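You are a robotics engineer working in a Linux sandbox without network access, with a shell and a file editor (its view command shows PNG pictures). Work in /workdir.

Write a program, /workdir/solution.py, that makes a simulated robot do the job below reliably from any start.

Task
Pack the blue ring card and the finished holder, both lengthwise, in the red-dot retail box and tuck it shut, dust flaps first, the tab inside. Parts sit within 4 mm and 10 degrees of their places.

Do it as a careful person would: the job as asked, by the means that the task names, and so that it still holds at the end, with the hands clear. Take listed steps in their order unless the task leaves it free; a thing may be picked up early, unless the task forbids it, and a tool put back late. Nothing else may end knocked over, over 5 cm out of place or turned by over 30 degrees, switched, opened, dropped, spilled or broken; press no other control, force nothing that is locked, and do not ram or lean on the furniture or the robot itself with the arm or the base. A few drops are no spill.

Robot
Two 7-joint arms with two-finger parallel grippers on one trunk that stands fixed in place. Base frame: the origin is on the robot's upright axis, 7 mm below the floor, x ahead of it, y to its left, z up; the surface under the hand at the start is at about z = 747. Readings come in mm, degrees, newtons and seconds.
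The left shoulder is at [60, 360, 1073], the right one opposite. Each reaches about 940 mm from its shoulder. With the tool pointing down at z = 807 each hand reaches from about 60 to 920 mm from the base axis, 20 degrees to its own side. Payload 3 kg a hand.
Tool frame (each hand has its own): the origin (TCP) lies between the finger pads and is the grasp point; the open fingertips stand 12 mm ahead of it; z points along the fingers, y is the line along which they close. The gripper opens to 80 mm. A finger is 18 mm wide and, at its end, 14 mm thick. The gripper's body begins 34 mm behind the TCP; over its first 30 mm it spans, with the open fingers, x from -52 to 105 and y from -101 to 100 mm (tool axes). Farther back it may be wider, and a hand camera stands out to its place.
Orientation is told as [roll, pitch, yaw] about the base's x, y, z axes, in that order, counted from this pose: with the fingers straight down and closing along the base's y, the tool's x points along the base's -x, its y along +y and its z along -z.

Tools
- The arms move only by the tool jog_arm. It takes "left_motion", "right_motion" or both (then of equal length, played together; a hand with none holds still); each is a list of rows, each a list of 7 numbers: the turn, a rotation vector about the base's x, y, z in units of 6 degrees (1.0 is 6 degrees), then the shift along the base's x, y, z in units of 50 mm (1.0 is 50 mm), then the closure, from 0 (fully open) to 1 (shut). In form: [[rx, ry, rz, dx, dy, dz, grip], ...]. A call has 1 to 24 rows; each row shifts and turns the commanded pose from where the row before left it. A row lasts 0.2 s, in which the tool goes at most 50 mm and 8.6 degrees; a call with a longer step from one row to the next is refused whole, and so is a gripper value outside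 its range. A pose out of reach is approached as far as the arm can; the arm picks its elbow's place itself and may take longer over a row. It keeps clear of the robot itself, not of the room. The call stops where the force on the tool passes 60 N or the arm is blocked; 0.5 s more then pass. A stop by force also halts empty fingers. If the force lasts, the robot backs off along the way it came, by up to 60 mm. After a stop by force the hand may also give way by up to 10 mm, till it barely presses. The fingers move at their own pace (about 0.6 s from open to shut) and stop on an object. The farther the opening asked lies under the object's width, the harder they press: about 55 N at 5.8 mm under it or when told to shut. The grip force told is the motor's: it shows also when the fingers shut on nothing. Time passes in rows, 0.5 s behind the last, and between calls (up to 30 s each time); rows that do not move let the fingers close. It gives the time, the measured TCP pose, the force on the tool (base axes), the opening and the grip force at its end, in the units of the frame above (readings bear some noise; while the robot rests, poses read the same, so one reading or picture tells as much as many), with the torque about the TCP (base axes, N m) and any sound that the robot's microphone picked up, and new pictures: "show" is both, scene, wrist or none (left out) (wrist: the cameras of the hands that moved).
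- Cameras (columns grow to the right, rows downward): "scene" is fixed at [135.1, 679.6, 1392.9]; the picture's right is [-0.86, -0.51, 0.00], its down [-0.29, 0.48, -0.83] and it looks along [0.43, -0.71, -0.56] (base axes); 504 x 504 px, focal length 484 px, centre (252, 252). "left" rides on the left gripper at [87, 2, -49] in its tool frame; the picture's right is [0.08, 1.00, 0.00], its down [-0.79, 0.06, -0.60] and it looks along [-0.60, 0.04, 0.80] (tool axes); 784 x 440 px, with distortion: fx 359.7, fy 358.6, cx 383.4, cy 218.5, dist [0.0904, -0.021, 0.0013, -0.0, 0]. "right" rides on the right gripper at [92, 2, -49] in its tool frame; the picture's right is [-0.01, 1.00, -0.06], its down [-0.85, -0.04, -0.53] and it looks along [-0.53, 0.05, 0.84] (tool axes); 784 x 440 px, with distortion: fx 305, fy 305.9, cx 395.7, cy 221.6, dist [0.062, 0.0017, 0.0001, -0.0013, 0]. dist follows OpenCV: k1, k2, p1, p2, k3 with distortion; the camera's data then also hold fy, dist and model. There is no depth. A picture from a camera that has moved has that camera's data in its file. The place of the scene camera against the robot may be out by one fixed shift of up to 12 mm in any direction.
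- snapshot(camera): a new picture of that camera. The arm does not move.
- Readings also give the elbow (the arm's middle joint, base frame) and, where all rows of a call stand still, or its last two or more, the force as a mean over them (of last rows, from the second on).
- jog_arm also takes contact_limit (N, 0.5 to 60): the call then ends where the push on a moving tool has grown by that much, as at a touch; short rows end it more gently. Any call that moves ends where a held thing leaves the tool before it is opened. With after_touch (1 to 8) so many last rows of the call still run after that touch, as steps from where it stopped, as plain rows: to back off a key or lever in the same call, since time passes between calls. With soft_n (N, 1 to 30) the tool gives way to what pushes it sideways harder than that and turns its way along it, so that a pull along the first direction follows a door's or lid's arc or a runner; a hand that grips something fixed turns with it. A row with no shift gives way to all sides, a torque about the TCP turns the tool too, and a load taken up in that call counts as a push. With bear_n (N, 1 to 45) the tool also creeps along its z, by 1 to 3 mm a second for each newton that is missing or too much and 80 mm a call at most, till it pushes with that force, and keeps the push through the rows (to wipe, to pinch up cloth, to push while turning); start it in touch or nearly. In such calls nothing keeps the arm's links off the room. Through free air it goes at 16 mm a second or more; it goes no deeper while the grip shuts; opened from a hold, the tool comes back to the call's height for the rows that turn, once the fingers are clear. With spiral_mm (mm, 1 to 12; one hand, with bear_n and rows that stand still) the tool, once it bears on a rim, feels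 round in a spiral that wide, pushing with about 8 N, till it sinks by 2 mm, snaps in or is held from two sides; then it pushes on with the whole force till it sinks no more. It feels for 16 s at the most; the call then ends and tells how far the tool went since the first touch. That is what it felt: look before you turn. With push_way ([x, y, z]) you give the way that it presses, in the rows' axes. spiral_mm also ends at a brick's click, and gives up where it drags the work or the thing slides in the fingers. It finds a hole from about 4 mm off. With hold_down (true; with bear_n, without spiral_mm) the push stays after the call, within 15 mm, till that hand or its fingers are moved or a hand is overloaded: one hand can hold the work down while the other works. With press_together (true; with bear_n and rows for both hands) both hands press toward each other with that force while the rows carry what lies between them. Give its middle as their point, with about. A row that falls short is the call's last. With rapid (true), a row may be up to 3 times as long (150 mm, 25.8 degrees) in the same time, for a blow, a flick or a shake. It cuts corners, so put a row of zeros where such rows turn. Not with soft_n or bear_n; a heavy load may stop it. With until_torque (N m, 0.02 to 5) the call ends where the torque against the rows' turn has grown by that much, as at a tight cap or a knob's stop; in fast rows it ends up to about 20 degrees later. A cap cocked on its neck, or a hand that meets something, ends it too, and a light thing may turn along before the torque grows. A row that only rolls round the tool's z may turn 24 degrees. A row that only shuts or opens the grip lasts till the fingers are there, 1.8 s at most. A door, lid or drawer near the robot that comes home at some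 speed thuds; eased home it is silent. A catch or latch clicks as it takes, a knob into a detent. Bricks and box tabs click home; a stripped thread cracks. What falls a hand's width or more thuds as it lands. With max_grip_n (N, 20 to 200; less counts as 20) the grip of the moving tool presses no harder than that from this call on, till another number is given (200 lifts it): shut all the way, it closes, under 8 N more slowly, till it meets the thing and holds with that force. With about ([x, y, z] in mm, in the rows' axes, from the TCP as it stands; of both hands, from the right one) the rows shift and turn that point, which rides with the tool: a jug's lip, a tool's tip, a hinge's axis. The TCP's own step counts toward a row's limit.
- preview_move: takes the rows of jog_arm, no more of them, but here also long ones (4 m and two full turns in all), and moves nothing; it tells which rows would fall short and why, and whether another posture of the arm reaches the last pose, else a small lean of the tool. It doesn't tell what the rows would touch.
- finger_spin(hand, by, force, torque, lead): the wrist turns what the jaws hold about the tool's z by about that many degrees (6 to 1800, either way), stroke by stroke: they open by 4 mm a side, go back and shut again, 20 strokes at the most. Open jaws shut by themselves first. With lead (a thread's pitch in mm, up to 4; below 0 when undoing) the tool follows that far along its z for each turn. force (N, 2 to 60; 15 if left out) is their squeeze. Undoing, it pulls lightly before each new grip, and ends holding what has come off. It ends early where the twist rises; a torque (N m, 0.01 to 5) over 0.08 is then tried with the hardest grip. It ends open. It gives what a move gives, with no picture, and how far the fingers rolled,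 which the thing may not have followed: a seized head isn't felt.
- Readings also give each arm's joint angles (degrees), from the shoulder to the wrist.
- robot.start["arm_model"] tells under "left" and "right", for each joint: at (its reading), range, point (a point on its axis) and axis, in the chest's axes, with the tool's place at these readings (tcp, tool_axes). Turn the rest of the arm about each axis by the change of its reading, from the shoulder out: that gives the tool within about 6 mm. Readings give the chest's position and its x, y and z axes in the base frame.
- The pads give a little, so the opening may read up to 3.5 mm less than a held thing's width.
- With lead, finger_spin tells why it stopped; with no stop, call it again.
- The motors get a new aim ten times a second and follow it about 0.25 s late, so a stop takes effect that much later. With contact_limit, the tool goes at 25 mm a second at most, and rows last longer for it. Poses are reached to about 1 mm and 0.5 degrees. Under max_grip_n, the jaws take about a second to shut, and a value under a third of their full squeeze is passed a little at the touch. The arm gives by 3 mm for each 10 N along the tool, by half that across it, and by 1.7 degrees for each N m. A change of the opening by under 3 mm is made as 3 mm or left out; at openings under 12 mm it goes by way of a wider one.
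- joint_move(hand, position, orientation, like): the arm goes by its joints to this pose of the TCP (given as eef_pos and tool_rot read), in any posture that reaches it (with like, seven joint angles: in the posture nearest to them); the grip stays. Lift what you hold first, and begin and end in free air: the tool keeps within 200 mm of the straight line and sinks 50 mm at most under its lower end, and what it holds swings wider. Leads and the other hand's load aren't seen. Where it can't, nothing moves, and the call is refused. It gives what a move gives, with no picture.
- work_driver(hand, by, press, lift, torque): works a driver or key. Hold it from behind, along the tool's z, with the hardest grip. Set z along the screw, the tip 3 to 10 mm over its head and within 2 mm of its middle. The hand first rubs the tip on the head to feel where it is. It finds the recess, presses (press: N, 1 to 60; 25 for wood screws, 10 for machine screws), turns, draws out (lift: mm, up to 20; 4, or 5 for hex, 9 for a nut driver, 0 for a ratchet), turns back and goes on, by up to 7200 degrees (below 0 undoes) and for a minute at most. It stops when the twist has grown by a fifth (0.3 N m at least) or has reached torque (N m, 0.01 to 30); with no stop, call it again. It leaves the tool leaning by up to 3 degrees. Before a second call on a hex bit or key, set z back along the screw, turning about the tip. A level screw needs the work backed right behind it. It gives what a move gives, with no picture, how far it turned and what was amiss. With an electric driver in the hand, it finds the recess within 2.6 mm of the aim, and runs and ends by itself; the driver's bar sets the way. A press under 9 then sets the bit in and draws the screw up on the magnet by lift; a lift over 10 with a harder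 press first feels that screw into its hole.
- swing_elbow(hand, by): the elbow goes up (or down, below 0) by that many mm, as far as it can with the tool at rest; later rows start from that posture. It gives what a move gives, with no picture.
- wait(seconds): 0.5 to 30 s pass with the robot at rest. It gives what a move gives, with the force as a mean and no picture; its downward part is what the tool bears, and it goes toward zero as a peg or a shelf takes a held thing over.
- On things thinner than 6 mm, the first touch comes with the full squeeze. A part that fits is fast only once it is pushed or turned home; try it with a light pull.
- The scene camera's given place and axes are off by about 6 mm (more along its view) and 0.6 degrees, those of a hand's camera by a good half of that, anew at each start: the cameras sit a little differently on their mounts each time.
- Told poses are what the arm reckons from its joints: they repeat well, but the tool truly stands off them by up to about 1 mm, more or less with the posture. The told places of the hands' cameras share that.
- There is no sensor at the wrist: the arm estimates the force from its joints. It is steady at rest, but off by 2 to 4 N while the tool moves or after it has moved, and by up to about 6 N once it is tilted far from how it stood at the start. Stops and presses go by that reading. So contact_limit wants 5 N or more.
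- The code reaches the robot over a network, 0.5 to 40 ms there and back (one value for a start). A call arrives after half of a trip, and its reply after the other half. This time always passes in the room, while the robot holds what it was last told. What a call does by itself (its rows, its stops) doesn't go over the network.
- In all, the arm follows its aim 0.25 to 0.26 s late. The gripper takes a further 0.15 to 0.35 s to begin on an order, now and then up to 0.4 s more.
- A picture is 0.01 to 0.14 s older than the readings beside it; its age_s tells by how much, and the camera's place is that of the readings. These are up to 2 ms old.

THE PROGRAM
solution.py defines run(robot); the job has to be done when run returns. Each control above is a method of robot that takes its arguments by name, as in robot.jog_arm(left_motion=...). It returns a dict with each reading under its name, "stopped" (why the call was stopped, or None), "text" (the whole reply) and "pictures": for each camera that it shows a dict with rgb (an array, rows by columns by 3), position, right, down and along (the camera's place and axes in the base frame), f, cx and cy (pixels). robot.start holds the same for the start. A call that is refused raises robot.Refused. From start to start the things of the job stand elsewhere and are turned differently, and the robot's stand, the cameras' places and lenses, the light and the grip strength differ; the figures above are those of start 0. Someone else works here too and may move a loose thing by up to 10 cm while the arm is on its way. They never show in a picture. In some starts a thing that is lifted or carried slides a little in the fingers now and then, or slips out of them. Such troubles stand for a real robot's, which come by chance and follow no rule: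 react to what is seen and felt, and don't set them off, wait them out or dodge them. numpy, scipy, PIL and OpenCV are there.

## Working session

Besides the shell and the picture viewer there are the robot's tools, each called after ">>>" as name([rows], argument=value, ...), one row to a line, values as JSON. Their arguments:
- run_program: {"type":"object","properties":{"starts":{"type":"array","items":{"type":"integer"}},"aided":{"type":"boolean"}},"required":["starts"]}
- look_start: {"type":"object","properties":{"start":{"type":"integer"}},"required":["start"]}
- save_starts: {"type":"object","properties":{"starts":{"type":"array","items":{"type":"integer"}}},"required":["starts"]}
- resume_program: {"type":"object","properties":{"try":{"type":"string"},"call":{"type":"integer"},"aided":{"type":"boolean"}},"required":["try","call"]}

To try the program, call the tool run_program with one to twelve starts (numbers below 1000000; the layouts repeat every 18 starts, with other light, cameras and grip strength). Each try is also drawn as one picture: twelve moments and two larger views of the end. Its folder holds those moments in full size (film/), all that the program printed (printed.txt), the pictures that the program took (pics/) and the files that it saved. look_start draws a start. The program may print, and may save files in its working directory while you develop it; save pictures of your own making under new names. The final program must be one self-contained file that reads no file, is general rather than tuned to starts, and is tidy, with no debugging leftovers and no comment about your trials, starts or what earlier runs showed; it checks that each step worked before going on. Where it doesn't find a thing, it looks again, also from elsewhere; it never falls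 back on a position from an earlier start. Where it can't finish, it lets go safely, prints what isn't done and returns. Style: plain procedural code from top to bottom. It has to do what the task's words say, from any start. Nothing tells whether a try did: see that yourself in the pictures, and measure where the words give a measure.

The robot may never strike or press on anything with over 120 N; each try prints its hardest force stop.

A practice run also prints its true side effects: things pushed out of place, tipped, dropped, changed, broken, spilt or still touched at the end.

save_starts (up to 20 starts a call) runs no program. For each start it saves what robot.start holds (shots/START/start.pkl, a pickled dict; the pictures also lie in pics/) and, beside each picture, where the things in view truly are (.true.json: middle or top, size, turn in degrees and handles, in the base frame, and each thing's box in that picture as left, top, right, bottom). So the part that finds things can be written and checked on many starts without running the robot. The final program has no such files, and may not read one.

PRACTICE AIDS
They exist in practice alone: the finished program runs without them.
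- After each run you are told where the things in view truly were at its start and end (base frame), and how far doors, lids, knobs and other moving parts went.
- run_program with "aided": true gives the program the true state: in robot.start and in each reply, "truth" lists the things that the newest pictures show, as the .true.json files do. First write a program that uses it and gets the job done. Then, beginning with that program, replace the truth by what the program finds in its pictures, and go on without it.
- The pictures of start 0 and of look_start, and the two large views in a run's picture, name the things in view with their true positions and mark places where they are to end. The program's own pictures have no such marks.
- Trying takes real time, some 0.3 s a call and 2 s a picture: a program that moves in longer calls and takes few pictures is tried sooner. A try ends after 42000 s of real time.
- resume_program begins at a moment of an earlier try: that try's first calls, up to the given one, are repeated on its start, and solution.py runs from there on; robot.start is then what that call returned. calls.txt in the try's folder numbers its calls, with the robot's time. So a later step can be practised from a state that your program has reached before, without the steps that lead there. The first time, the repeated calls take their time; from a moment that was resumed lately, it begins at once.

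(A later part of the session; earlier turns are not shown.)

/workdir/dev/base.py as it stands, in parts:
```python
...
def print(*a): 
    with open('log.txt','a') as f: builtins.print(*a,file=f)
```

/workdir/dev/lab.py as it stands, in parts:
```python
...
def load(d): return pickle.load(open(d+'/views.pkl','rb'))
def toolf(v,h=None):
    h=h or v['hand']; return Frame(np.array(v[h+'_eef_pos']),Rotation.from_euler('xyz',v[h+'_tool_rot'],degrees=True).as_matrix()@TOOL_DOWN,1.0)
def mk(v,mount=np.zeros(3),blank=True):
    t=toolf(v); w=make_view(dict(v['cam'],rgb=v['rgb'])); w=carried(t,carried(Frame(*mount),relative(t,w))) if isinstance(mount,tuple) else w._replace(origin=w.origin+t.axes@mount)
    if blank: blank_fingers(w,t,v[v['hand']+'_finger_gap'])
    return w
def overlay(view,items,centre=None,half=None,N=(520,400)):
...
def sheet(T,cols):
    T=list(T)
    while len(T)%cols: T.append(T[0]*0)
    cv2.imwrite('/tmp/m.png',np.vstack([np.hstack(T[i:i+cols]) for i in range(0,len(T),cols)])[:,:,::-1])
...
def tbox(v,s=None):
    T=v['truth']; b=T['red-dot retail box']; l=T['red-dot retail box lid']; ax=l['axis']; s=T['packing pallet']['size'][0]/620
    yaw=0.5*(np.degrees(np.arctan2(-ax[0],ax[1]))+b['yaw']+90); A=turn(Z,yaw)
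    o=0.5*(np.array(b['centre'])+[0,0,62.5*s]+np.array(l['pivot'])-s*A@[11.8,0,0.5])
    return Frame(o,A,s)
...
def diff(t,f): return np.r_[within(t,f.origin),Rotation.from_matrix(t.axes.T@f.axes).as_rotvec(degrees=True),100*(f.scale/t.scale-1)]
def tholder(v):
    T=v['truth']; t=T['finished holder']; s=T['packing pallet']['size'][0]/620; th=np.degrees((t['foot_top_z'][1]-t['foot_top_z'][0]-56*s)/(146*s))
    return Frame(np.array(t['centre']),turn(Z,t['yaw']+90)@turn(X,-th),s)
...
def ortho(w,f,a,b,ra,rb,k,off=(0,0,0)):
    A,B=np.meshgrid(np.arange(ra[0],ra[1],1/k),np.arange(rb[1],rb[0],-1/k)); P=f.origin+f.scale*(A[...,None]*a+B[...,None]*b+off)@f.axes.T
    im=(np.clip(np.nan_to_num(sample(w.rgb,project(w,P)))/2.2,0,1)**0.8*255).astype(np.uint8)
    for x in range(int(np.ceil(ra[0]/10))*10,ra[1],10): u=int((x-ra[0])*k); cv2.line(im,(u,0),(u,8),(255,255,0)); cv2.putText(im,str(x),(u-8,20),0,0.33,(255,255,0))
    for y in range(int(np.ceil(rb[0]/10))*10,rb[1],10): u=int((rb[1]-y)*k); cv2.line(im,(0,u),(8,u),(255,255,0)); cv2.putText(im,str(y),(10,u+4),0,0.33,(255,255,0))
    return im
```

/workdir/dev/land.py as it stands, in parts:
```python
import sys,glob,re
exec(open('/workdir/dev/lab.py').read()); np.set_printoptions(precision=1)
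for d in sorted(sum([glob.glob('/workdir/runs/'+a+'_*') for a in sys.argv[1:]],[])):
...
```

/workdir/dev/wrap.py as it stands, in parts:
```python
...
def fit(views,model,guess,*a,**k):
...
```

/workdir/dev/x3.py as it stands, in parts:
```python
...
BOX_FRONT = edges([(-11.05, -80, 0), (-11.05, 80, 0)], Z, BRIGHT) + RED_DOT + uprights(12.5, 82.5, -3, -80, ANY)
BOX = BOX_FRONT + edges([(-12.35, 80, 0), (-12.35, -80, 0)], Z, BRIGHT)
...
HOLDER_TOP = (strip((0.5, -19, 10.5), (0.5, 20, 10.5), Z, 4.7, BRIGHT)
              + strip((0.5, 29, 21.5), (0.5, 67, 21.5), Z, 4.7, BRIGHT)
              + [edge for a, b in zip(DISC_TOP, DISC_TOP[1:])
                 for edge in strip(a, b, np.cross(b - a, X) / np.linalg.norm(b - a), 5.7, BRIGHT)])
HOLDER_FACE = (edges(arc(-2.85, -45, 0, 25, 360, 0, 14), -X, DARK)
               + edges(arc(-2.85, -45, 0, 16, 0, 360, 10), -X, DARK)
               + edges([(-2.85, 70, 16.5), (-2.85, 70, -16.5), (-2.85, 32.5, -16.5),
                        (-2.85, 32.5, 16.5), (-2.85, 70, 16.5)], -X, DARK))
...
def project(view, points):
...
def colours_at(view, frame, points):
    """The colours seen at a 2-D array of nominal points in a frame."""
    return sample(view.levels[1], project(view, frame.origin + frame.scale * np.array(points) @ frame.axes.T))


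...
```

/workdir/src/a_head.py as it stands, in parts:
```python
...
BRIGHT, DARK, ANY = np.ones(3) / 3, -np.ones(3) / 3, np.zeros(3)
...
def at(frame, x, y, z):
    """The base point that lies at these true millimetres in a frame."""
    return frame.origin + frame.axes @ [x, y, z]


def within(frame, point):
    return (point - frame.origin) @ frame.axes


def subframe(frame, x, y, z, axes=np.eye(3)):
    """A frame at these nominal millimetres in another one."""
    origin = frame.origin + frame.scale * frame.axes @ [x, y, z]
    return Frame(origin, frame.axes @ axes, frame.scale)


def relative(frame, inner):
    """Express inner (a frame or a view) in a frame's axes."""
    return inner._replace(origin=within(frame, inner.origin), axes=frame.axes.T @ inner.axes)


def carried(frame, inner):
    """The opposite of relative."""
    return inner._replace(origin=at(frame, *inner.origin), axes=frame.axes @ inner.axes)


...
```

```bash
cd /workdir && for s in 031_start14 031_start19 026_start5 026_start2 031_start15; do echo == $s; grep -E " (pick|lower_into_box|measure_held) " runs/$s/trace.txt | tail -11 | sed -E 's/\| card[^|]*//; s/\| L9.*tab [0-9]+//' | cut -c1-170; grep -E "HOLDER_FACE|card_in_box" runs/$s/log.txt | cut -c1-120; done
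```

```text
== 031_start14
189 229.9 pick l [384.3 299.4 798.3] [  0.1   0.5 -25.4] 30.0 [2.4 1.4 1.8] box t0 | holder -92.9,185.4,-37 t91 y-121 h8   
190 232.4 pick l [384.1 299.3 798.5] [  0.1   0.5 -25.4] 5.3 [1.3 1.1 0.9] box t0 | holder -92.8,186.4,-37 t90 y-121 h8   
191 233.7 lower_into_box l [384.2 299.6 838.1] [  0.1   0.6 -25.5] 5.3 [ 1.1  0.4 -0.6] box t0 | holder -92.8,186.4,3 t90 y-121 h8   
192 238.6 lower_into_box l [526.8  70.9 962.4] [ 0.3  1.9 95.3] 5.3 [-1.   0.2  0. ] box t0 | holder -1.7,3.2,126 t90 y0 h12   
193 241.7 measure_held r [377.3 -10.3 955.2] [  0.2 -26.   37.3] 55.7 [ 1.4 -0.2 -1. ] box t0 | holder -2.7,3.2,126 t90 y0 h10   
194 243.8 measure_held r [377.3 -10.3 955.7] [  0.2 -26.   37.3] 79.6 [ 1.6  0.1 -0.4] box t0 | holder -1.7,3.2,126 t90 y0 h10   
196 246.2 lower_into_box l [526.8  67.7 907.7] [ 0.2 -0.8 95.3] 5.3 [1.3 0.2 1.1] box t0 | holder -2.9,1.2,73 t90 y0 h4   
197 247.3 lower_into_box l [529.3  68.2 893.2] [ 0.2 -0.8 95.3] 5.3 [ 1.7  0.8 -0.3] box t0 | holder 0.2,2.0,59 t90 y0 h5   
198 248.2 lower_into_box l [529.1  68.3 893.5] [-0.3 -0.7 94.8] 5.3 [1.5 0.9 1. ] box t0 | holder 0.2,2.0,59 t91 y0 h5   
199 250.5 lower_into_box l [529.3  68.4 893.4] [-0.3 -0.7 94.8] 12.3 [1.4 0.7 1.5] box t0 | holder 0.4,5.0,-34 t91 y0 h8  thud 
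200 251.9 lower_into_box l [529.1  68.2 937.7] [-0.3 -0.6 94.7] 12.3 [ 3.  -1.7  0. ] box t0 | holder 0.4,5.0,-34 t91 y0 h8   
155 card_in_box 7.4 box t0 | card 7.1,0.4,-9 t0 y-180 h0 | holder -92.9,185.4,-37 t91 y-121 h8 | L92 R92 lid 140 tab 11
165 card_in_box 7.4 box t0 | card 7.1,0.4,-9 t0 y-180 h0 | holder -92.9,185.4,-37 t91 y-121 h8 | L92 R92 lid 140 tab 11
  195 measure_held<lower_into_box HOLDER_FACE 1.00 [-2.7  3.7 61.1] [-6.8  0.2  0.4] s0.0 0.1s
== 031_start19
189 228.6 pick l [476.1 265.6 797.7] [ 0.   0.1 18.9] 30.0 [-0.2  0.9  0.5] box t0 | holder -97.7,174.6,-35 t91 y114 h7   
190 229.7 pick l [476.1 265.6 797.7] [ 0.   0.1 18.9] 5.1 [0.5 1.  0.6] box t0 | holder -97.7,174.6,-35 t90 y114 h7   
191 230.8 lower_into_box l [475.9 266.1 836.9] [ 0.   0.1 18.9] 5.1 [-0.9  1.3 -0.9] box t0 | holder -97.7,174.6,5 t90 y114 h7   
192 235.8 lower_into_box l [519.2  38.1 957.2] [  0.2  -1.5 -95.3] 5.1 [-0.9  1.3  0.9] box t0 | holder -2.1,0.8,124 t90 y0 h11   
193 238.3 measure_held r [357.3 -15.9 952.5] [ -0.4 -26.1  27.8] 55.4 [-0.6 -1.4  0.3] box t0 | holder -2.1,0.8,124 t90 y0 h11   
194 240.4 measure_held r [357.3 -16.  952.5] [ -0.4 -26.1  27.8] 80.0 [-0.5 -2.1  1.3] box t0 | holder -2.1,0.8,124 t90 y0 h10   
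196 242.2 lower_into_box l [518.   38.1 903.6] [ -0.1  -1.9 -95.3] 5.1 [0.5 1.5 1.3] box t0 | holder -2.9,-1.3,68 t90 y0 h17   
197 243.4 lower_into_box l [520.8  38.4 887.9] [ -0.1  -1.9 -95.2] 5.1 [-1.5  0.5 -0.7] box t0 | holder 0.0,0.0,53 t90 y0 h17   
198 244.3 lower_into_box l [521.7  37.1 889.7] [  0.1  -2.2 -95.6] 5.1 [ 0.2  1.9 -0.7] box t0 | holder 1.1,-0.9,54 t90 y-1 h18   
199 246.4 lower_into_box l [522.   37.6 889.2] [  0.1  -2.2 -95.6] 12.1 [-0.5 -0.3  0.9] box t0 | holder 1.2,-1.9,-32 t90 y0 h8   
200 247.7 lower_into_box l [521.9  37.7 933.6] [  0.1  -2.2 -95.6] 12.1 [-0.1  1.1  0.4] box t0 | holder 1.2,-1.9,-32 t90 y0 h8   
155 card_in_box 6.5 box t0 | card 6.2,-1.4,-9 t0 y-180 h-0 | holder -97.7,174.6,-35 t91 y114 h7 | L92 R92 lid 138 tab 11
165 card_in_box 6.5 box t0 | card 6.2,-1.4,-9 t0 y-180 h-0 | holder -97.7,174.6,-35 t91 y114 h7 | L92 R92 lid 138 tab 11
  195 measure_held<lower_into_box HOLDER_FACE 0.90 [-1.8  2.3 65. ] [-3.7  0.1  0.2] s-0.1 0.1s
== 026_start5
207 254.2 pick l [362.9 103.2 798.7] [-0.1  0.   6.2] 30.0 [-0.4 -0.2  1.5] box t0 | holder -87.1,175.4,-35 t91 y96 h7   
208 256.4 pick l [362.9 103.3 798.7] [0.  0.1 6.4] 4.8 [-0.1  0.1  0.7] box t0 | holder -87.1,175.4,-35 t90 y96 h7   
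209 257.5 lower_into_box l [362.5 102.8 838.7] [0.  0.2 6.4] 4.8 [ 0.4  0.2 -2.6] box t0 | holder -87.1,175.4,5 t90 y96 h7   
210 261.8 lower_into_box l [490.1 -24.8 969.5] [  0.3  -1.5 -89.3] 4.8 [-0.1 -0.1 -0.6] box t0 | holder -1.0,1.0,137 t90 y1 h11   
211 266.5 measure_held r [ 335.5 -170.7  963.9] [  0.2 -25.7  33.2] 56.2 [-0.1 -1.7 -0.8] box t0 | holder -1.0,1.0,137 t90 y1 h11   
212 268.8 measure_held r [ 335.6 -170.7  963.8] [  0.2 -25.7  33.2] 80.0 [-0.1 -1.7 -0.8] box t0 | holder -1.0,1.0,137 t90 y1 h11   
214 270.7 lower_into_box l [489.4 -25.5 915.3] [  0.2  -0.4 -89.7] 4.8 [-0.3 -0.2  1. ] box t0 | holder -3.0,1.0,82 t90 y0 h9   
215 271.8 lower_into_box l [491.6 -25.3 900.2] [  0.2  -0.4 -89.7] 4.8 [-0.5 -0.7 -1.9] box t0 | holder 0.0,1.0,67 t90 y0 h9   
216 272.8 lower_into_box l [491.5 -25.3 900.7] [  0.2  -0.3 -89.7] 4.8 [-0.3 -0.5 -1.8] box t0 | holder 0.0,1.0,68 t90 y0 h8   
217 274.9 lower_into_box l [491.5 -25.3 900.7] [  0.2  -0.3 -89.2] 12.8 [ 0.1 -0.5 -0.6] box t0 | holder 0.0,0.0,-32 t91 y1 h7  thud 
218 276.2 lower_into_box l [492.1 -25.5 945.3] [  0.2  -0.3 -89.2] 12.8 [ 1.1  0.1 -0.7] box t0 | holder 0.0,0.0,-32 t91 y1 h7   
155 card_in_box 6.1 box t0 | card 6.0,-2.0,-9 t0 y-180 h-0 | holder -87.1,175.4,-35 t91 y96 h7 | L92 R92 lid 139 tab 11
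165 card_in_box 6.1 box t0 | card 6.0,-2.0,-9 t0 y-180 h-0 | holder -87.1,175.4,-35 t91 y96 h7 | L92 R92 lid 139 tab 11
  213 measure_held<lower_into_box HOLDER_FACE 0.94 [-1.1  2.4 76.7] [-5.6 -0.1  0.5] s-0.2 0.1s
== 026_start2
189 230.1 pick l [456.8 153.9 814.5] [0.  0.1 7.9] 30.0 [-0.7  0.5  0.5] box t0 | holder -120.5,197.2,-37 t91 y99 h8   
190 231.7 pick l [456.7 154.3 815. ] [0. 0. 8.] 5.1 [-0.3  1.2  0.6] box t0 | holder -120.5,197.2,-37 t90 y100 h8   
191 232.8 lower_into_box l [456.2 155.  854.9] [0.  0.1 8. ] 5.1 [-1.1 -0.7 -1.3] box t0 | holder -120.5,197.2,3 t90 y100 h8   
192 237.5 lower_into_box l [530.5 -86.2 979.7] [  0.1  -1.4 -91.3] 5.1 [-0.4  0.2  0.2] box t0 | holder -2.1,2.9,127 t90 y1 h12   
193 240.3 measure_held r [ 371.9 -151.3  973.4] [ -0.3 -26.   31.3] 56.2 [-2.9  0.1 -1.1] box t0 | holder -2.1,2.9,127 t90 y1 h12   
194 242.5 measure_held r [ 371.9 -151.1  973.4] [ -0.3 -26.   31.3] 80.0 [-1.1 -0.2 -0.7] box t0 | holder -2.1,2.9,127 t90 y1 h12   
196 244.4 lower_into_box l [529.8 -87.  925.9] [  0.3  -2.  -91.4] 5.1 [-0.5 -0.1  0.9] box t0 | holder -2.1,1.9,73 t90 y1 h12   
197 245.5 lower_into_box l [532.5 -86.5 910.7] [  0.3  -2.  -91.4] 5.1 [-0.4  0.   0.6] box t0 | holder 0.9,2.0,58 t90 y1 h13   
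198 246.4 lower_into_box l [532.2 -88.  910.5] [ -0.3  -1.7 -91.4] 5.1 [-0.5  0.8  0.6] box t0 | holder -0.0,1.0,58 t90 y1 h12   
199 248.7 lower_into_box l [532.3 -88.  910.6] [ -0.3  -1.7 -91.4] 12.1 [-0.5  0.7  1.1] box t0 | holder -0.8,-7.0,-34 t91 y3 h8   
200 250.1 lower_into_box l [533.1 -87.6 955.9] [ -0.3  -1.7 -91.4] 12.1 [-0.9  0.4  0.3] box t0 | holder -0.8,-7.0,-34 t91 y3 h8   
155 card_in_box 8.0 box t0 | card 8.0,-0.7,-9 t0 y-180 h0 | holder -120.5,197.2,-37 t91 y99 h8 | L92 R92 lid 140 tab 11
165 card_in_box 7.5 box t0 | card 8.0,-0.7,-9 t0 y-180 h0 | holder -120.5,197.2,-37 t91 y99 h8 | L92 R92 lid 140 tab 11
  195 measure_held<lower_into_box HOLDER_FACE 0.99 [-1.7  3.  64.2] [-4.1 -0.1  0.5] s-0.1 0.1s
== 031_start15
189 236.0 pick l [375.8 196.  807. ] [  0.    0.  -91.2] 30.0 [-0.3 -0.6  3. ] box t0 | holder -92.5,187.3,-32 t90 y0 h-0   
190 237.1 pick l [375.7 196.  807. ] [ -0.1   0.  -90.7] 4.7 [-0.4 -0.5  3.5] box t0 | holder -92.5,187.3,-32 t91 y0 h-0   
191 238.3 lower_into_box l [376.  195.4 846.8] [ -0.1   0.  -90.7] 4.7 [-1.7 -0.9 -0.2] box t0 | holder -92.5,186.3,8 t90 y0 h-0   
192 241.6 lower_into_box l [463.2  10.6 967.1] [  0.1  -4.4 -91. ] 4.7 [-1.7  1.   2.6] box t0 | holder -2.0,-1.0,122 t90 y0 h20   
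193 244.1 measure_held r [305.1 -56.9 960.4] [ -0.2 -26.   31.7] 56.4 [-0.9  0.3 -0.6] box t0 | holder -2.0,-0.0,122 t90 y0 h21   
194 246.3 measure_held r [305.8 -56.1 960.3] [ -0.2 -26.   31.7] 80.0 [-0.4 -0.2  0.2] box t0 | holder -2.0,-0.0,122 t90 y0 h21   
196 248.5 lower_into_box l [461.   11.  912.7] [ -0.2  -0.5 -91. ] 4.7 [-0.3  0.2  2.1] box t0 | holder -4.0,1.9,70 t90 y0 h12   
197 249.7 lower_into_box l [462.7  10.5 897.9] [ -0.2  -0.4 -91. ] 4.7 [-1.7 -0.6  2.4] box t0 | holder -3.0,0.9,55 t90 y0 h12   
198 250.6 lower_into_box l [462.6  10.5 897.9] [ -0.2  -0.4 -91. ] 4.7 [-0.9 -0.6  2.2] box t0 | holder -3.0,0.9,55 t90 y0 h12   
199 252.8 lower_into_box l [462.6  10.6 898. ] [ -0.2  -0.4 -91.5] 12.7 [-1.  -0.3  2.3] box t0 | holder -3.0,0.9,-31 t91 y0 h7   
200 254.1 lower_into_box l [462.6  10.8 943.2] [ -0.2  -0.5 -91.5] 12.7 [-1.7 -0.8 -0.8] box t0 | holder -3.0,0.9,-31 t91 y0 h7   
155 card_in_box 2.8 box t0 | card 5.0,-0.9,-9 t3 y179 h-0 | holder -92.5,187.3,-32 t90 y0 h-0 | L92 R92 lid 138 tab 11
165 card_in_box 2.8 box t0 | card 5.0,-0.9,-9 t3 y179 h-0 | holder -92.5,187.3,-32 t90 y0 h-0 | L92 R92 lid 138 tab 11
  195 measure_held<lower_into_box HOLDER_FACE 0.95 [-2.1  0.2 62.3] [-8.5 -0.2  0.1] s-0.1 0.1s
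```

```bash
cd /workdir && cat > /tmp/a.py <<'E'
exec(open('/workdir/dev/lab.py').read())
T=[]
for d in sorted(glob.glob('runs/026_*')+glob.glob('runs/031_*')):
    L=load(d); V=[v for v in L if v['tag']=='measure_held' and v['hand']=='right']
    for v in V[:1]:
        w=mk(v,v['mount']); b=tbox(v); h=tholder(v)
        seen,q0=fit([w],BOX_FRONT,b,shift=(0,6,6)); w2=carried(b,relative(seen,w))
        f,q=fit([w2],HOLDER_FACE,subframe(h,0,2,2),shift=(0,16,20),tilt=(18,0,0),seeds=3000)
        print(d[-11:],np.round(diff(h,f),1),round(q,2))
        if d.endswith(('031_start14','026_start5','031_start18','026_start4')): T.append(overlay(w2,[(HOLDER_FACE,f),(HOLDER_TOP,f)]))
sheet(T,2)
E
python /tmp/a.py
```

```text
/026_start0 [ 0.   1.2 -0.1 -0.1  0.  -0.   0. ] 0.96
/026_start1 [ 0.   1.4  0.1  0.3  0.  -0.   0. ] 1.0
026_start10 [-0.   0.9 -0.7  0.3  0.  -0.   0. ] 0.92
026_start11 [ 0.   0.1 -0.1  0.2 -0.  -0.   0. ] 0.93
/026_start2 [ 0.   0.5 -0.5  0.7 -0.   0.   0. ] 0.99
/026_start3 [ 0.  -0.5 -0.8  0.4 -0.   0.   0. ] 0.91
/026_start4 [ 0.   0.5 -0.   0.2 -0.  -0.   0. ] 0.94
/026_start5 [ 0.   1.6 -1.1 -1.3  0.   0.   0. ] 0.91
/026_start6 [-0.   0.6  0.   0.2 -0.  -0.   0. ] 0.92
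/026_start7 [ 0.   0.6 -0.3  0.2 -0.  -0.   0. ] 0.94
/026_start8 [ 0.   0.2 -0.9  0.4 -0.   0.   0. ] 0.92
/026_start9 [ 0.   0.3 -0.5  0.9  0.   0.   0. ] 0.85
031_start12 [-0.   0.5 -0.   0.4 -0.   0.   0. ] 0.94
031_start13 [-0.   0.8 -0.3  0.4  0.   0.   0. ] 0.89
031_start14 [-0.   0.3 -2.7 -2.9  0.   0.   0. ] 1.0
031_start15 [ 0.   0.3 -0.4  0.3 -0.  -0.   0. ] 0.95
031_start16 [-0.   1.  -0.8  0.8 -0.   0.   0. ] 0.9
031_start17 [ 0.   0.3 -1.   0.9  0.   0.   0. ] 0.86
031_start18 [ 0.   0.3 -0.3  0.3  0.   0.   0. ] 0.88
031_start19 [ 0.   0.6 -0.1  0.5 -0.   0.   0. ] 0.91
031_start20 [-0.   0.7 -0.1  0.3  0.  -0.   0. ] 0.93
031_start21 [-0.  -0.3 -1.1  0.5 -0.   0.   0. ] 0.84
031_start22 [ 0.  -0.3 -0.3  0.1 -0.   0.   0. ] 0.91
031_start25 [ 0.   0.5 -0.8  0.9 -0.   0.   0. ] 0.86
```

View /tmp/m.png

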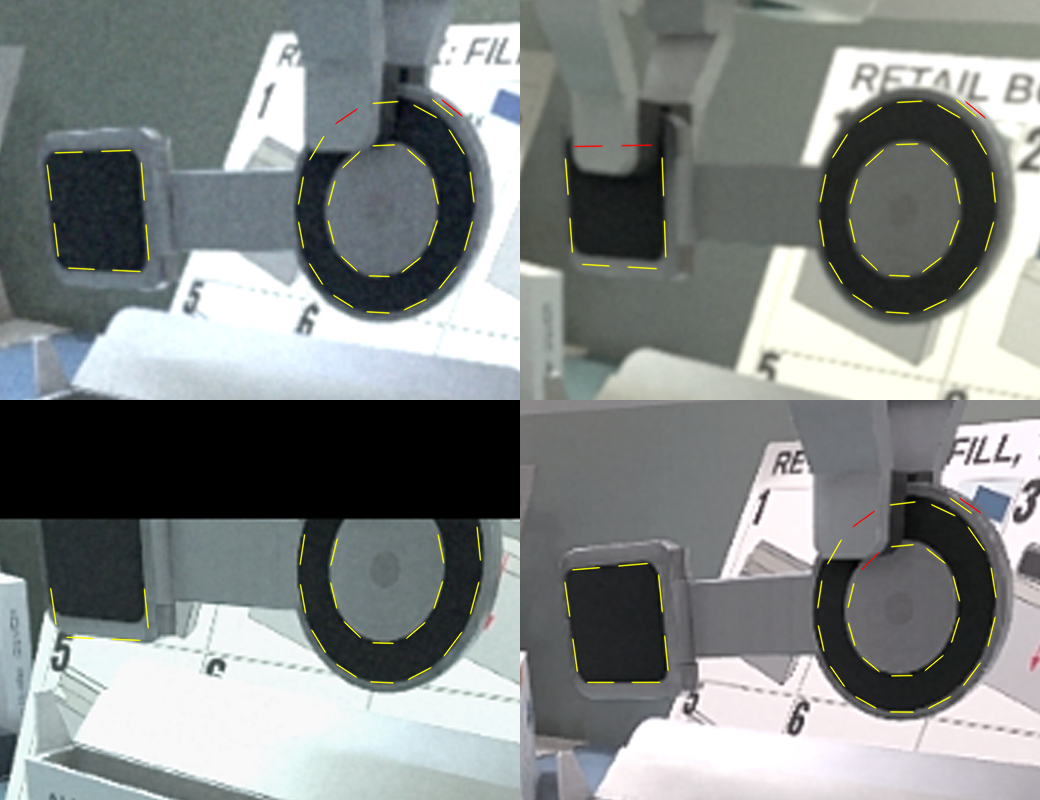

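```bash
cd /workdir && cat > /tmp/a.py <<'E'
exec(open('/workdir/dev/lab.py').read())
T=[]
for d in sorted(glob.glob('runs/026_*')+glob.glob('runs/031_*')):
    L=load(d); o=d[-11:]
    for hand in('right','left'):
      V=[v for v in L if v['tag']=='measure_held' and v['hand']==hand]
      for v in V[:1]:
        w=mk(v,v['mount']); b=tbox(v); r=relative(toolf(v),w); rb=relative(b,w)
        top=95 if hand=='right' else 112
        uv=project(w,np.array([at(b,0,70,top),at(b,0,-70,top),at(b,-12,80,0),at(b,-12,-80,0),at(b,-12,-80,-30)]))
        o+=f" | {hand[0]} f{w.lens[0,0]:.0f} cam pitch {np.degrees(np.arctan2(-r.axes[0,2],r.axes[2,2])):.0f} el {np.degrees(np.arcsin(rb.axes[2,2])):.0f} {rb.origin.round().astype(int)} rows {uv[:,1].astype(int)}"
        if hand=='right' and d.endswith(('026_start2','031_start18','026_start4','031_start20')):
            seen,q0=fit([w],BOX_FRONT,b,shift=(0,6,6)); w2=carried(b,relative(seen,w))
            f,q=fit([w2],HOLDER_FACE,tholder(v),shift=(0,16,20),tilt=(18,0,0),seeds=3000)
            T.append(ortho(w2,f,-Y,Z,(-85,85),(-35,35),4,off=(-2.85,0,0)))
    print(o)
sheet(T,2)
E
python /tmp/a.py
```

```text
/026_start0 | r f305 cam pitch 32 el -32 [-242 -155   87] rows [422 439 309 287 253] | l f360 cam pitch 38 el -27 [-242  158   93] rows [443 429 254 281 250]
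/026_start1 | r f360 cam pitch 29 el -35 [-242 -153   94] rows [471 469 332 285 244] | l f360 cam pitch 35 el -29 [-242  161   92] rows [464 447 269 295 264]
026_start10 | r f323 cam pitch 34 el -30 [-239 -156   93] rows [420 427 307 276 241] | l f334 cam pitch 32 el -32 [-246  167   91] rows [472 462 282 314 284]
026_start11 | r f370 cam pitch 34 el -30 [-246 -156   95] rows [430 438 303 273 234] | l f361 cam pitch 39 el -25 [-246  159   95] rows [415 420 235 278 247]
/026_start2 | r f314 cam pitch 29 el -35 [-243 -165   90] rows [445 446 326 293 259] | l f372 cam pitch 34 el -30 [-244  152   95] rows [484 457 276 300 268]
/026_start3 | r f334 cam pitch 34 el -30 [-244 -156   96] rows [401 418 285 269 234] | l f362 cam pitch 31 el -33 [-250  161   94] rows [506 475 298 316 284]
/026_start4 | r f308 cam pitch 36 el -28 [-242 -151   90] rows [392 390 286 252 219] | l f328 cam pitch 33 el -31 [-245  166   91] rows [471 451 289 312 284]
/026_start5 | r f341 cam pitch 38 el -26 [-240 -160   95] rows [395 378 284 235 200] | l f350 cam pitch 31 el -33 [-242  159   93] rows [500 479 295 324 293]
/026_start6 | r f306 cam pitch 34 el -29 [-243 -157   93] rows [402 395 300 260 228] | l f364 cam pitch 36 el -28 [-237  159   94] rows [461 441 259 292 261]
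/026_start7 | r f376 cam pitch 38 el -26 [-241 -158   95] rows [404 402 281 243 203] | l f363 cam pitch 30 el -34 [-248  156   90] rows [529 517 308 343 309]
/026_start8 | r f360 cam pitch 39 el -25 [-242 -153   91] rows [394 407 273 251 212] | l f378 cam pitch 36 el -28 [-248  159   91] rows [461 451 261 296 264]
/026_start9 | r f359 cam pitch 38 el -26 [-244 -155   90] rows [393 411 275 252 212] | l f316 cam pitch 35 el -29 [-254  159   93] rows [452 423 281 295 268]
031_start12 | r f310 cam pitch 31 el -34 [-244 -167   91] rows [453 445 338 297 263] | l f368 cam pitch 37 el -27 [-250  165   96] rows [436 426 253 284 253]
031_start13 | r f323 cam pitch 32 el -32 [-242 -153   88] rows [440 428 319 275 240] | l f342 cam pitch 30 el -33 [-254  157   95] rows [477 471 284 322 292]
031_start14 | r f356 cam pitch 29 el -35 [-235 -158   94] rows [485 472 347 297 258] | l f380 cam pitch 30 el -34 [-242  155   92] rows [533 520 310 342 306]
031_start15 | r f330 cam pitch 38 el -26 [-238 -161   91] rows [391 399 279 255 220] | l f387 cam pitch 32 el -36 [-237  172  107] rows [498 520 283 345 310]
031_start16 | r f368 cam pitch 33 el -31 [-254 -153   93] rows [461 454 334 290 251] | l f343 cam pitch 32 el -32 [-246  158   90] rows [490 483 296 334 303]
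031_start17 | r f323 cam pitch 34 el -30 [-240 -149   88] rows [429 437 311 283 247] | l f332 cam pitch 33 el -31 [-239  159   94] rows [456 449 271 302 272]
031_start18 | r f336 cam pitch 37 el -27 [-245 -157   92] rows [401 405 291 259 223] | l f372 cam pitch 30 el -34 [-240  164   94] rows [522 513 307 340 306]
031_start19 | r f332 cam pitch 31 el -33 [-239 -162   99] rows [434 433 315 281 246] | l f347 cam pitch 30 el -34 [-250  159   94] rows [511 495 303 335 303]
031_start20 | r f332 cam pitch 38 el -26 [-250 -154   94] rows [387 385 279 245 211] | l f358 cam pitch 38 el -26 [-246  155   89] rows [455 429 266 288 258]
031_start21 | r f350 cam pitch 36 el -28 [-246 -160   92] rows [406 423 286 269 232] | l f321 cam pitch 30 el -34 [-252  154   94] rows [461 469 282 326 297]
031_start22 | r f347 cam pitch 33 el -31 [-248 -154   97] rows [434 423 314 267 230] | l f374 cam pitch 32 el -32 [-249  170   94] rows [492 493 282 331 298]
031_start25 | r f366 cam pitch 35 el -28 [-240 -160   94] rows [432 423 309 263 224] | l f382 cam pitch 36 el -28 [-246  160   94] rows [464 448 266 294 261]
```

View /tmp/m.png

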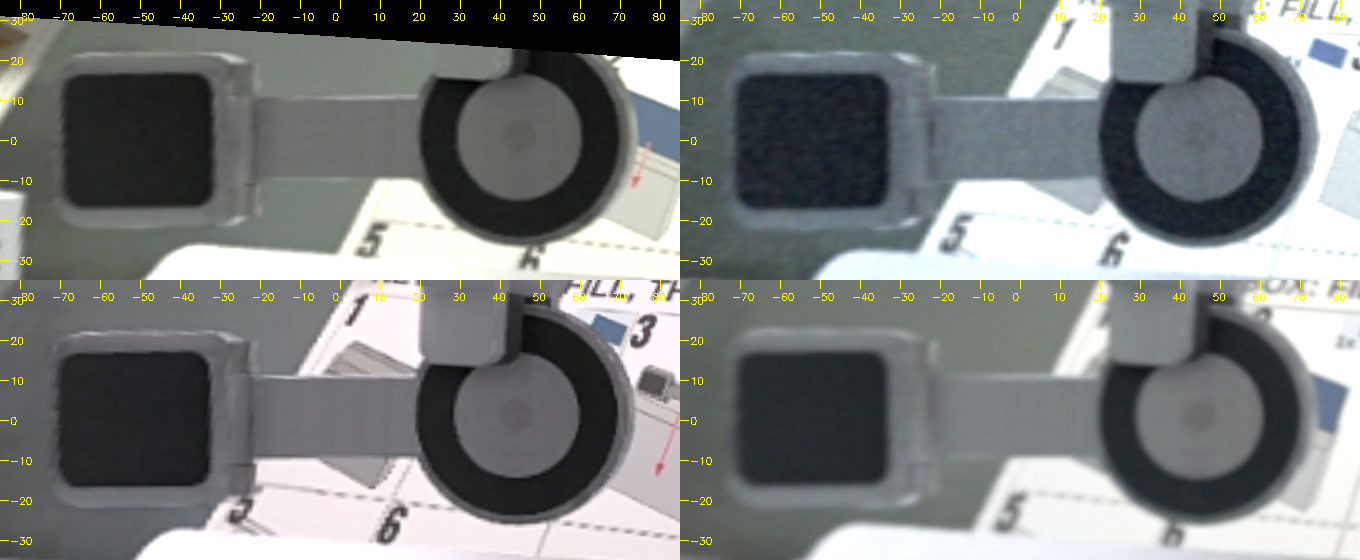

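```bash
cd /workdir && cat > /tmp/a.py <<'E'
exec(open('/workdir/dev/lab.py').read())
T=[]
for d in ['runs/031_start%d'%i for i in(18,25,13,20,21)]+['runs/025_start30']:
    L=load(d); V=[v for v in L if v['tag']=='measure_box' and v['hand']=='left']
    for k in(0,3):
        W=[mk(v,v['mount']) for v in V[k:k+3]]; b,q=fit(W,BOX,tbox(V[k+1]),shift=(8,8,8),tilt=(0,0,2.5),seeds=2500)
        T.append(ortho(W[1]._replace(rgb=W[1].rgb*2),b,-Y,X,(-90,90),(-20,20),3.6,off=(0,0,-76)))
sheet(T,2)
E
python /tmp/a.py
```

```text
(no output)
```

View /tmp/m.png

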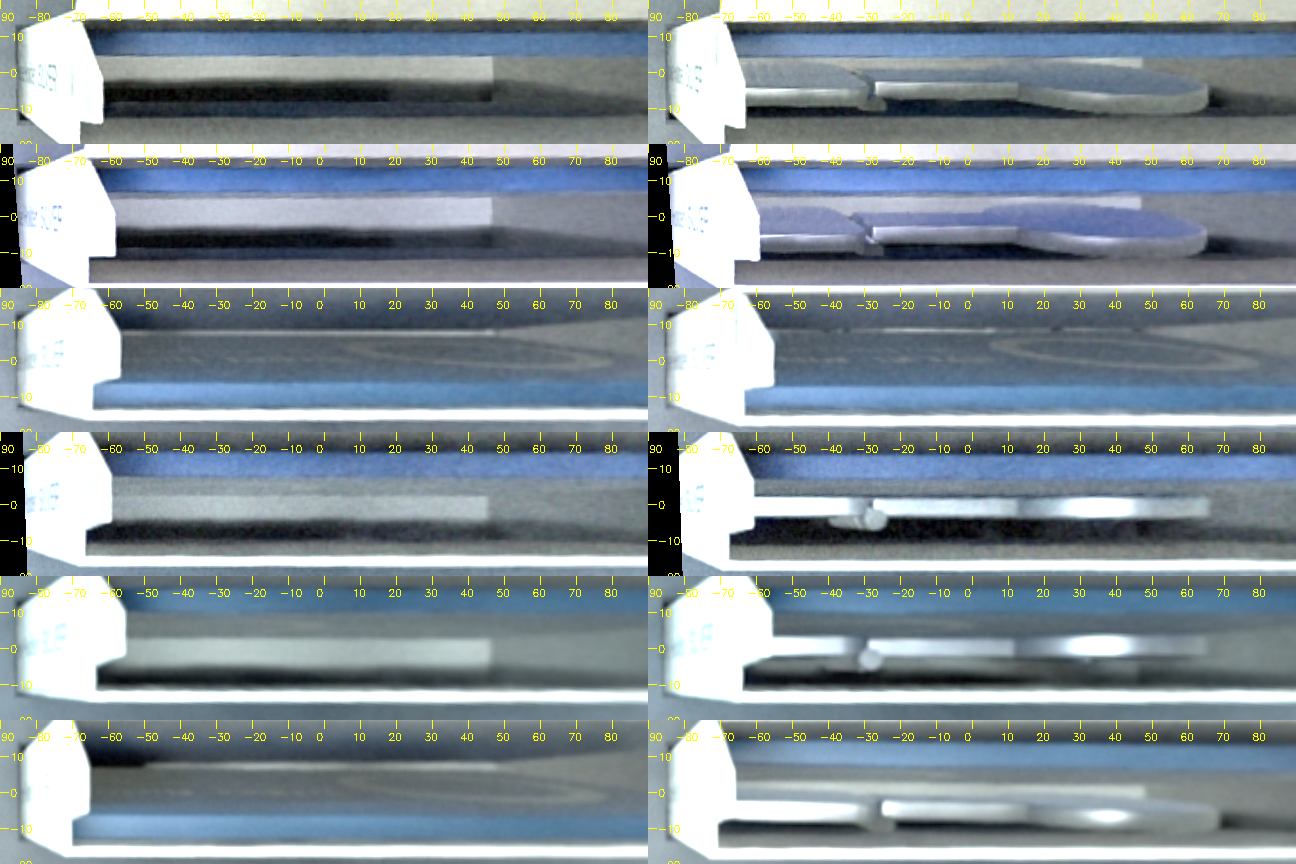

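```bash
cd /workdir && cat > /tmp/a.py <<'E'
exec(open('/workdir/dev/lab.py').read())
def rough(view,box):
    x,y=np.mgrid[-10:4.0,5:52.0]
    g=colours_at(view,box,np.stack([x,y,np.full_like(x,-78)],-1))@BRIGHT
    n=cv2.GaussianBlur(g,(0,0),sigmaX=0.7,sigmaY=1.0)
    notch=cv2.morphologyEx(n,cv2.MORPH_BLACKHAT,np.ones((1,15)))
    i=np.unravel_index(notch.argmax(),x.shape)
    return f"{notch.max()/g.mean():.2f}@{x[i]:.0f},{y[i]:.0f}"
C=[]
for d in sorted(glob.glob('runs/02[56]_*')+glob.glob('runs/031_*')):
    L=load(d); V=[v for v in L if v['tag']=='measure_box' and v['hand']=='left']; o=d[-11:]
    for k in(0,3):
        W=[mk(v,v['mount']) for v in V[k:k+3]]; b,q=fit(W,BOX,tbox(V[k+1]),shift=(8,8,8),tilt=(0,0,2.5),seeds=2500)
        o+='  '+rough(W[1],b); C.append((d,k,tuple(W[1]),tuple(b)))
    print(o,within(b,tholder(V[4]).origin).round(0))
E
python /tmp/a.py
```

```text
025_start30  0.04@0,9  0.94@-5,26 [ -4.  -2. -95.]
025_start31  0.07@0,51  1.13@-1,24 [ -1.  -4. -92.]
025_start32  0.09@-3,5  1.14@0,25 [ -1.  -2. -96.]
025_start35  0.08@-2,51  1.14@0,27 [ -1.   0. -90.]
/026_start0  0.13@1,51  1.55@0,28 [ -0.  -1. -95.]
/026_start1  0.26@-4,51  1.10@1,26 [  0.   0. -89.]
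026_start10  0.14@3,51  1.26@2,29 [  1.   1. -94.]
026_start11  0.11@1,51  1.58@2,28 [  1.   1. -90.]
/026_start2  0.11@-4,18  0.99@-1,21 [ -1.  -7. -97.]
/026_start3  0.18@-4,20  1.04@0,29 [ -1.   1. -91.]
/026_start4  0.12@-3,43  1.49@0,27 [ -1.  -1. -97.]
/026_start5  0.16@-10,51  1.02@0,28 [ -0.   0. -91.]
/026_start6  0.14@3,51  1.33@1,27 [ -1.  -1. -92.]
/026_start7  0.13@-3,51  1.39@-1,29 [ -0.   1. -91.]
/026_start8  0.14@-3,51  1.40@1,29 [  1.   1. -95.]
/026_start9  0.19@-5,46  0.97@-2,31 [ -1.   3. -90.]
031_start12  0.14@3,51  1.43@0,29 [ -0.   1. -95.]
031_start13  0.05@-2,51  0.09@0,32 [ -2.  -3. -92.]
031_start14  0.16@-4,16  1.62@0,34 [  1.   5. -95.]
031_start15  0.10@-4,51  1.21@-3,29 [ -2.   1. -89.]
031_start16  0.14@-4,51  1.23@1,28 [  0.   0. -91.]
031_start17  0.12@3,51  1.10@0,29 [ -1.   2. -90.]
031_start18  0.20@-2,51  0.64@-5,28 [ -4.   1. -94.]
031_start19  0.07@0,5  1.34@3,27 [  1.  -2. -89.]
031_start20  0.10@-1,51  0.97@0,29 [ -1.   1. -97.]
031_start21  0.10@1,51  1.07@1,30 [  0.   2. -91.]
031_start22  0.10@2,5  1.25@1,28 [ -0.   0. -97.]
031_start25  0.10@-1,51  0.42@-6,30 [ -4.   1. -91.]
```

```bash
cd /workdir && for s in 031_start13 025_start30 025_start31 025_start35; do echo == $s; grep -E " (stand_card_up) " runs/$s/trace.txt | sed -E 's/\| L9.*tab [0-9]+//; s/stand_card_up l//' | cut -c1-190; grep -E "card_in_box" runs/$s/log.txt | cut -c1-60; done
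```

```text
== 031_start13
197 249.3  [600.1   6.3 899.2] [  0.1  -1.8 -87.1] 4.9 [ 0.4 -1.   0.8] box t0 | card -0.1,-1.0,-10 t9 y-180 h-0 | holder 0.1,2.0,66 t90 y0 h12   
198 254.7  [604.4   6.4 898. ] [  0.1  -1.8 -87.1] 4.9 [ 0.9  2.3 -0.2] box t0 | card 6.0,-0.3,-9 t2 y-180 h1 | holder 4.1,1.8,66 t90 y0 h8   
199 255.8  [599.8   5.9 898.8] [  0.1  -1.8 -87.1] 4.9 [ 0.9 -1.6 -0.1] box t0 | card 6.0,-0.3,-9 t2 y-180 h1 | holder 0.1,2.0,67 t90 y0 h8   
200 257.3  [595.    6.  957.8] [  0.1  -1.8 -87.1] 4.9 [ 0.2 -0.3 -0.5] box t0 | card 6.0,-0.3,-9 t2 y-180 h1 | holder -4.9,2.3,126 t90 y0 h8   
201 258.0  [595.1   6.1 957.9] [  0.1  -1.8 -87.1] 4.9 [ 0.2 -0.3 -0.5] box t0 | card 6.0,-0.3,-9 t2 y-180 h1 | holder -4.9,2.3,126 t90 y0 h8   
203 259.8  [600.4   6.5 899. ] [  0.1  -1.8 -87.1] 4.9 [-0.9 -1.4  1. ] box t0 | card 6.0,-0.3,-9 t2 y-180 h1 | holder 0.2,3.0,67 t90 y0 h8   
204 265.1  [607.    6.7 897.1] [  0.1  -1.8 -87.1] 4.9 [ 0.6  0.9 -1.8] box t3 | card 8.0,-0.4,-9 t3 y-180 h1 | holder 5.1,2.7,66 t90 y0 h8   
205 266.6  [600.9   5.9 899.7] [  0.1  -1.8 -87.1] 4.9 [ 1.6 -0.4 -1.1] box t3 | card 8.0,-0.4,-9 t3 y-180 h1 | holder -0.9,2.0,68 t90 y0 h8   
206 268.2  [595.4   5.5 957.7] [  0.1  -1.8 -87.1] 4.9 [ 0.2 -0.7  0.3] box t3 | card 8.0,-0.4,-9 t3 y-180 h1 | holder -5.9,1.3,126 t90 y0 h7   
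207 268.9  [595.5   5.6 957.7] [  0.1  -1.8 -87.1] 4.9 [ 0.2 -0.7  0.2] box t3 | card 8.0,-0.4,-9 t3 y-180 h1 | holder -5.9,2.3,126 t90 y0 h8   
155 card_in_box -7.0 box t0 | card -0.1,-1.0,-10 t9 y-180 h-
165 card_in_box -7.5 box t0 | card -0.1,-1.0,-10 t9 y-180 h-
202 card_in_box - box t0 | card 6.0,-0.3,-9 t2 y-180 h1 | ho
208 card_in_box 9.8 box t3 | card 8.0,-0.4,-9 t3 y-180 h1 | 
232 card_in_box -7.5 box t0 | card 0.0,0.0,-10 t10 y-180 h-0
== 025_start30
196 242.8  [485.5 -25.4 904.9] [ 0.   1.6 92. ] 5.1 [-1.1  3.5 -1.8] box t0 | card 0.0,1.0,-10 t9 y-180 h-1 | holder -0.0,-1.0,70 t90 y0 h13   
197 248.2  [489.8 -24.6 904.3] [ 0.   1.6 92. ] 5.1 [-0.8 -1.  -0.2] box t0 | card 7.1,1.8,-10 t0 y179 h0 | holder 4.0,-0.1,70 t90 y0 h11   
198 249.3  [485.7 -24.7 905.7] [ 0.   1.6 92. ] 5.1 [-0.1  0.6  0.4] box t0 | card 7.1,1.8,-10 t0 y179 h0 | holder 0.0,0.0,71 t90 y0 h10   
199 250.8  [480.  -25.  960.6] [ 0.   1.6 92. ] 5.1 [-0.6  2.6 -1.9] box t0 | card 7.1,1.8,-10 t0 y179 h0 | holder -5.0,-0.8,126 t90 y0 h10   
200 251.6  [480.  -25.  960.5] [ 0.   1.6 92. ] 5.1 [-0.5  2.7 -2. ] box t0 | card 7.1,1.8,-10 t0 y179 h0 | holder -5.0,-0.8,126 t90 y0 h11   
  155 card_in_box<shows 0.80 [ -8.1   0.6 -22.9] [0.  0.  0.
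155 card_in_box -8.1 box t0 | card 0.0,1.0,-10 t9 y-180 h-1 
  165 card_in_box<pack 0.84 [ -8.5   0.2 -22.4] [ 0.   0.  -
165 card_in_box -8.3 box t0 | card 0.0,1.0,-10 t9 y-180 h-1 
  201 card_in_box<stand_card_up 0.67 [  6.7   0.2 -22.4] [ 0
201 card_in_box 6.8 box t0 | card 7.1,1.8,-10 t0 y179 h0 | h
== 025_start31
197 253.1  [599.2   2.8 901.2] [  0.1  -1.8 -87.1] 5.2 [ 0.   0.1 -0.5] box t0 | card -1.0,0.1,-10 t9 y-180 h-0 | holder -1.1,-1.9,67 t90 y0 h12   
198 258.5  [603.8   3.  900.1] [  0.1  -1.8 -87.1] 5.2 [ 0.5  0.4 -1.6] box t0 | card 6.0,0.7,-9 t0 y-180 h1 | holder 3.9,-1.2,67 t90 y0 h8   
199 259.6  [599.7   2.5 901.5] [  0.1  -1.8 -87.1] 5.2 [ 1.  0. -2.] box t0 | card 6.0,0.7,-9 t0 y-180 h1 | holder -0.1,-1.0,69 t90 y0 h8   
200 261.1  [594.9   2.1 957.1] [  0.1  -1.8 -87.1] 5.2 [ 1.4  0.7 -0.6] box t0 | card 6.0,0.7,-9 t0 y-180 h1 | holder -5.1,-1.7,124 t90 y0 h8   
201 261.9  [595.    2.2 957. ] [  0.1  -1.8 -87.1] 5.2 [ 1.4  0.8 -0.6] box t0 | card 6.0,0.7,-9 t0 y-180 h1 | holder -5.1,-1.7,124 t90 y0 h8   
  155 card_in_box<shows 0.65 [ -7.5   0.1 -21.7] [ 0.   0.  
155 card_in_box -7.3 box t0 | card -1.0,0.1,-10 t9 y-180 h-0
  165 card_in_box<pack 0.88 [ -8.3  -0.3 -21.6] [ 0.   0.  -
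165 card_in_box -7.9 box t0 | card -1.0,0.1,-10 t9 y-180 h-0
  202 card_in_box<stand_card_up 0.93 [  6.5  -0.3 -21.6] [ 0
202 card_in_box 6.9 box t0 | card 6.0,0.7,-9 t0 y-180 h1 | h
== 025_start35
197 257.0  [487.2  -3.6 909.4] [  0.3  -2.  -83.9] 4.9 [-1.1  0.8  0.1] box t0 | card -1.9,1.2,-9 t9 y-180 h-0 | holder 0.0,0.0,66 t90 y0 h12   
198 262.3  [491.2  -3.4 908.4] [ -0.1  -2.2 -83.9] 4.9 [-0.3 -0.4 -1.9] box t0 | card 5.2,1.5,-9 t0 y-180 h1 | holder 4.9,-1.5,66 t90 y0 h10   
199 263.5  [487.5  -3.8 909.7] [  0.   -2.2 -83.9] 4.9 [-0.5 -0.7 -2.2] box t0 | card 5.2,1.5,-9 t0 y-180 h1 | holder 0.9,-1.1,67 t90 y0 h10   
200 265.0  [482.4  -4.6 967. ] [  0.   -2.3 -83.9] 4.9 [ 1.   1.1 -0.8] box t0 | card 5.2,1.5,-9 t0 y-180 h1 | holder -5.2,-1.5,124 t90 y0 h10   
201 265.8  [482.5  -4.5 966.9] [ -0.1  -2.3 -83.9] 4.9 [ 0.9  1.2 -0.8] box t0 | card 5.2,1.5,-9 t0 y-180 h1 | holder -4.2,-1.6,124 t90 y0 h10   
  155 card_in_box<shows 0.81 [ -8.4   0.2 -22.2] [0. 0. 0.] 
155 card_in_box -7.6 box t0 | card -1.9,1.2,-9 t9 y-180 h-0 
  165 card_in_box<pack 0.93 [ -7.9  -0.3 -21.8] [0.  0.  0.1
165 card_in_box -7.8 box t0 | card -1.9,1.2,-9 t9 y-180 h-0 
  202 card_in_box<stand_card_up 0.96 [  6.2  -0.8 -21.8] [0.
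202 card_in_box 6.3 box t0 | card 5.2,1.5,-9 t0 y-180 h1 | h
```

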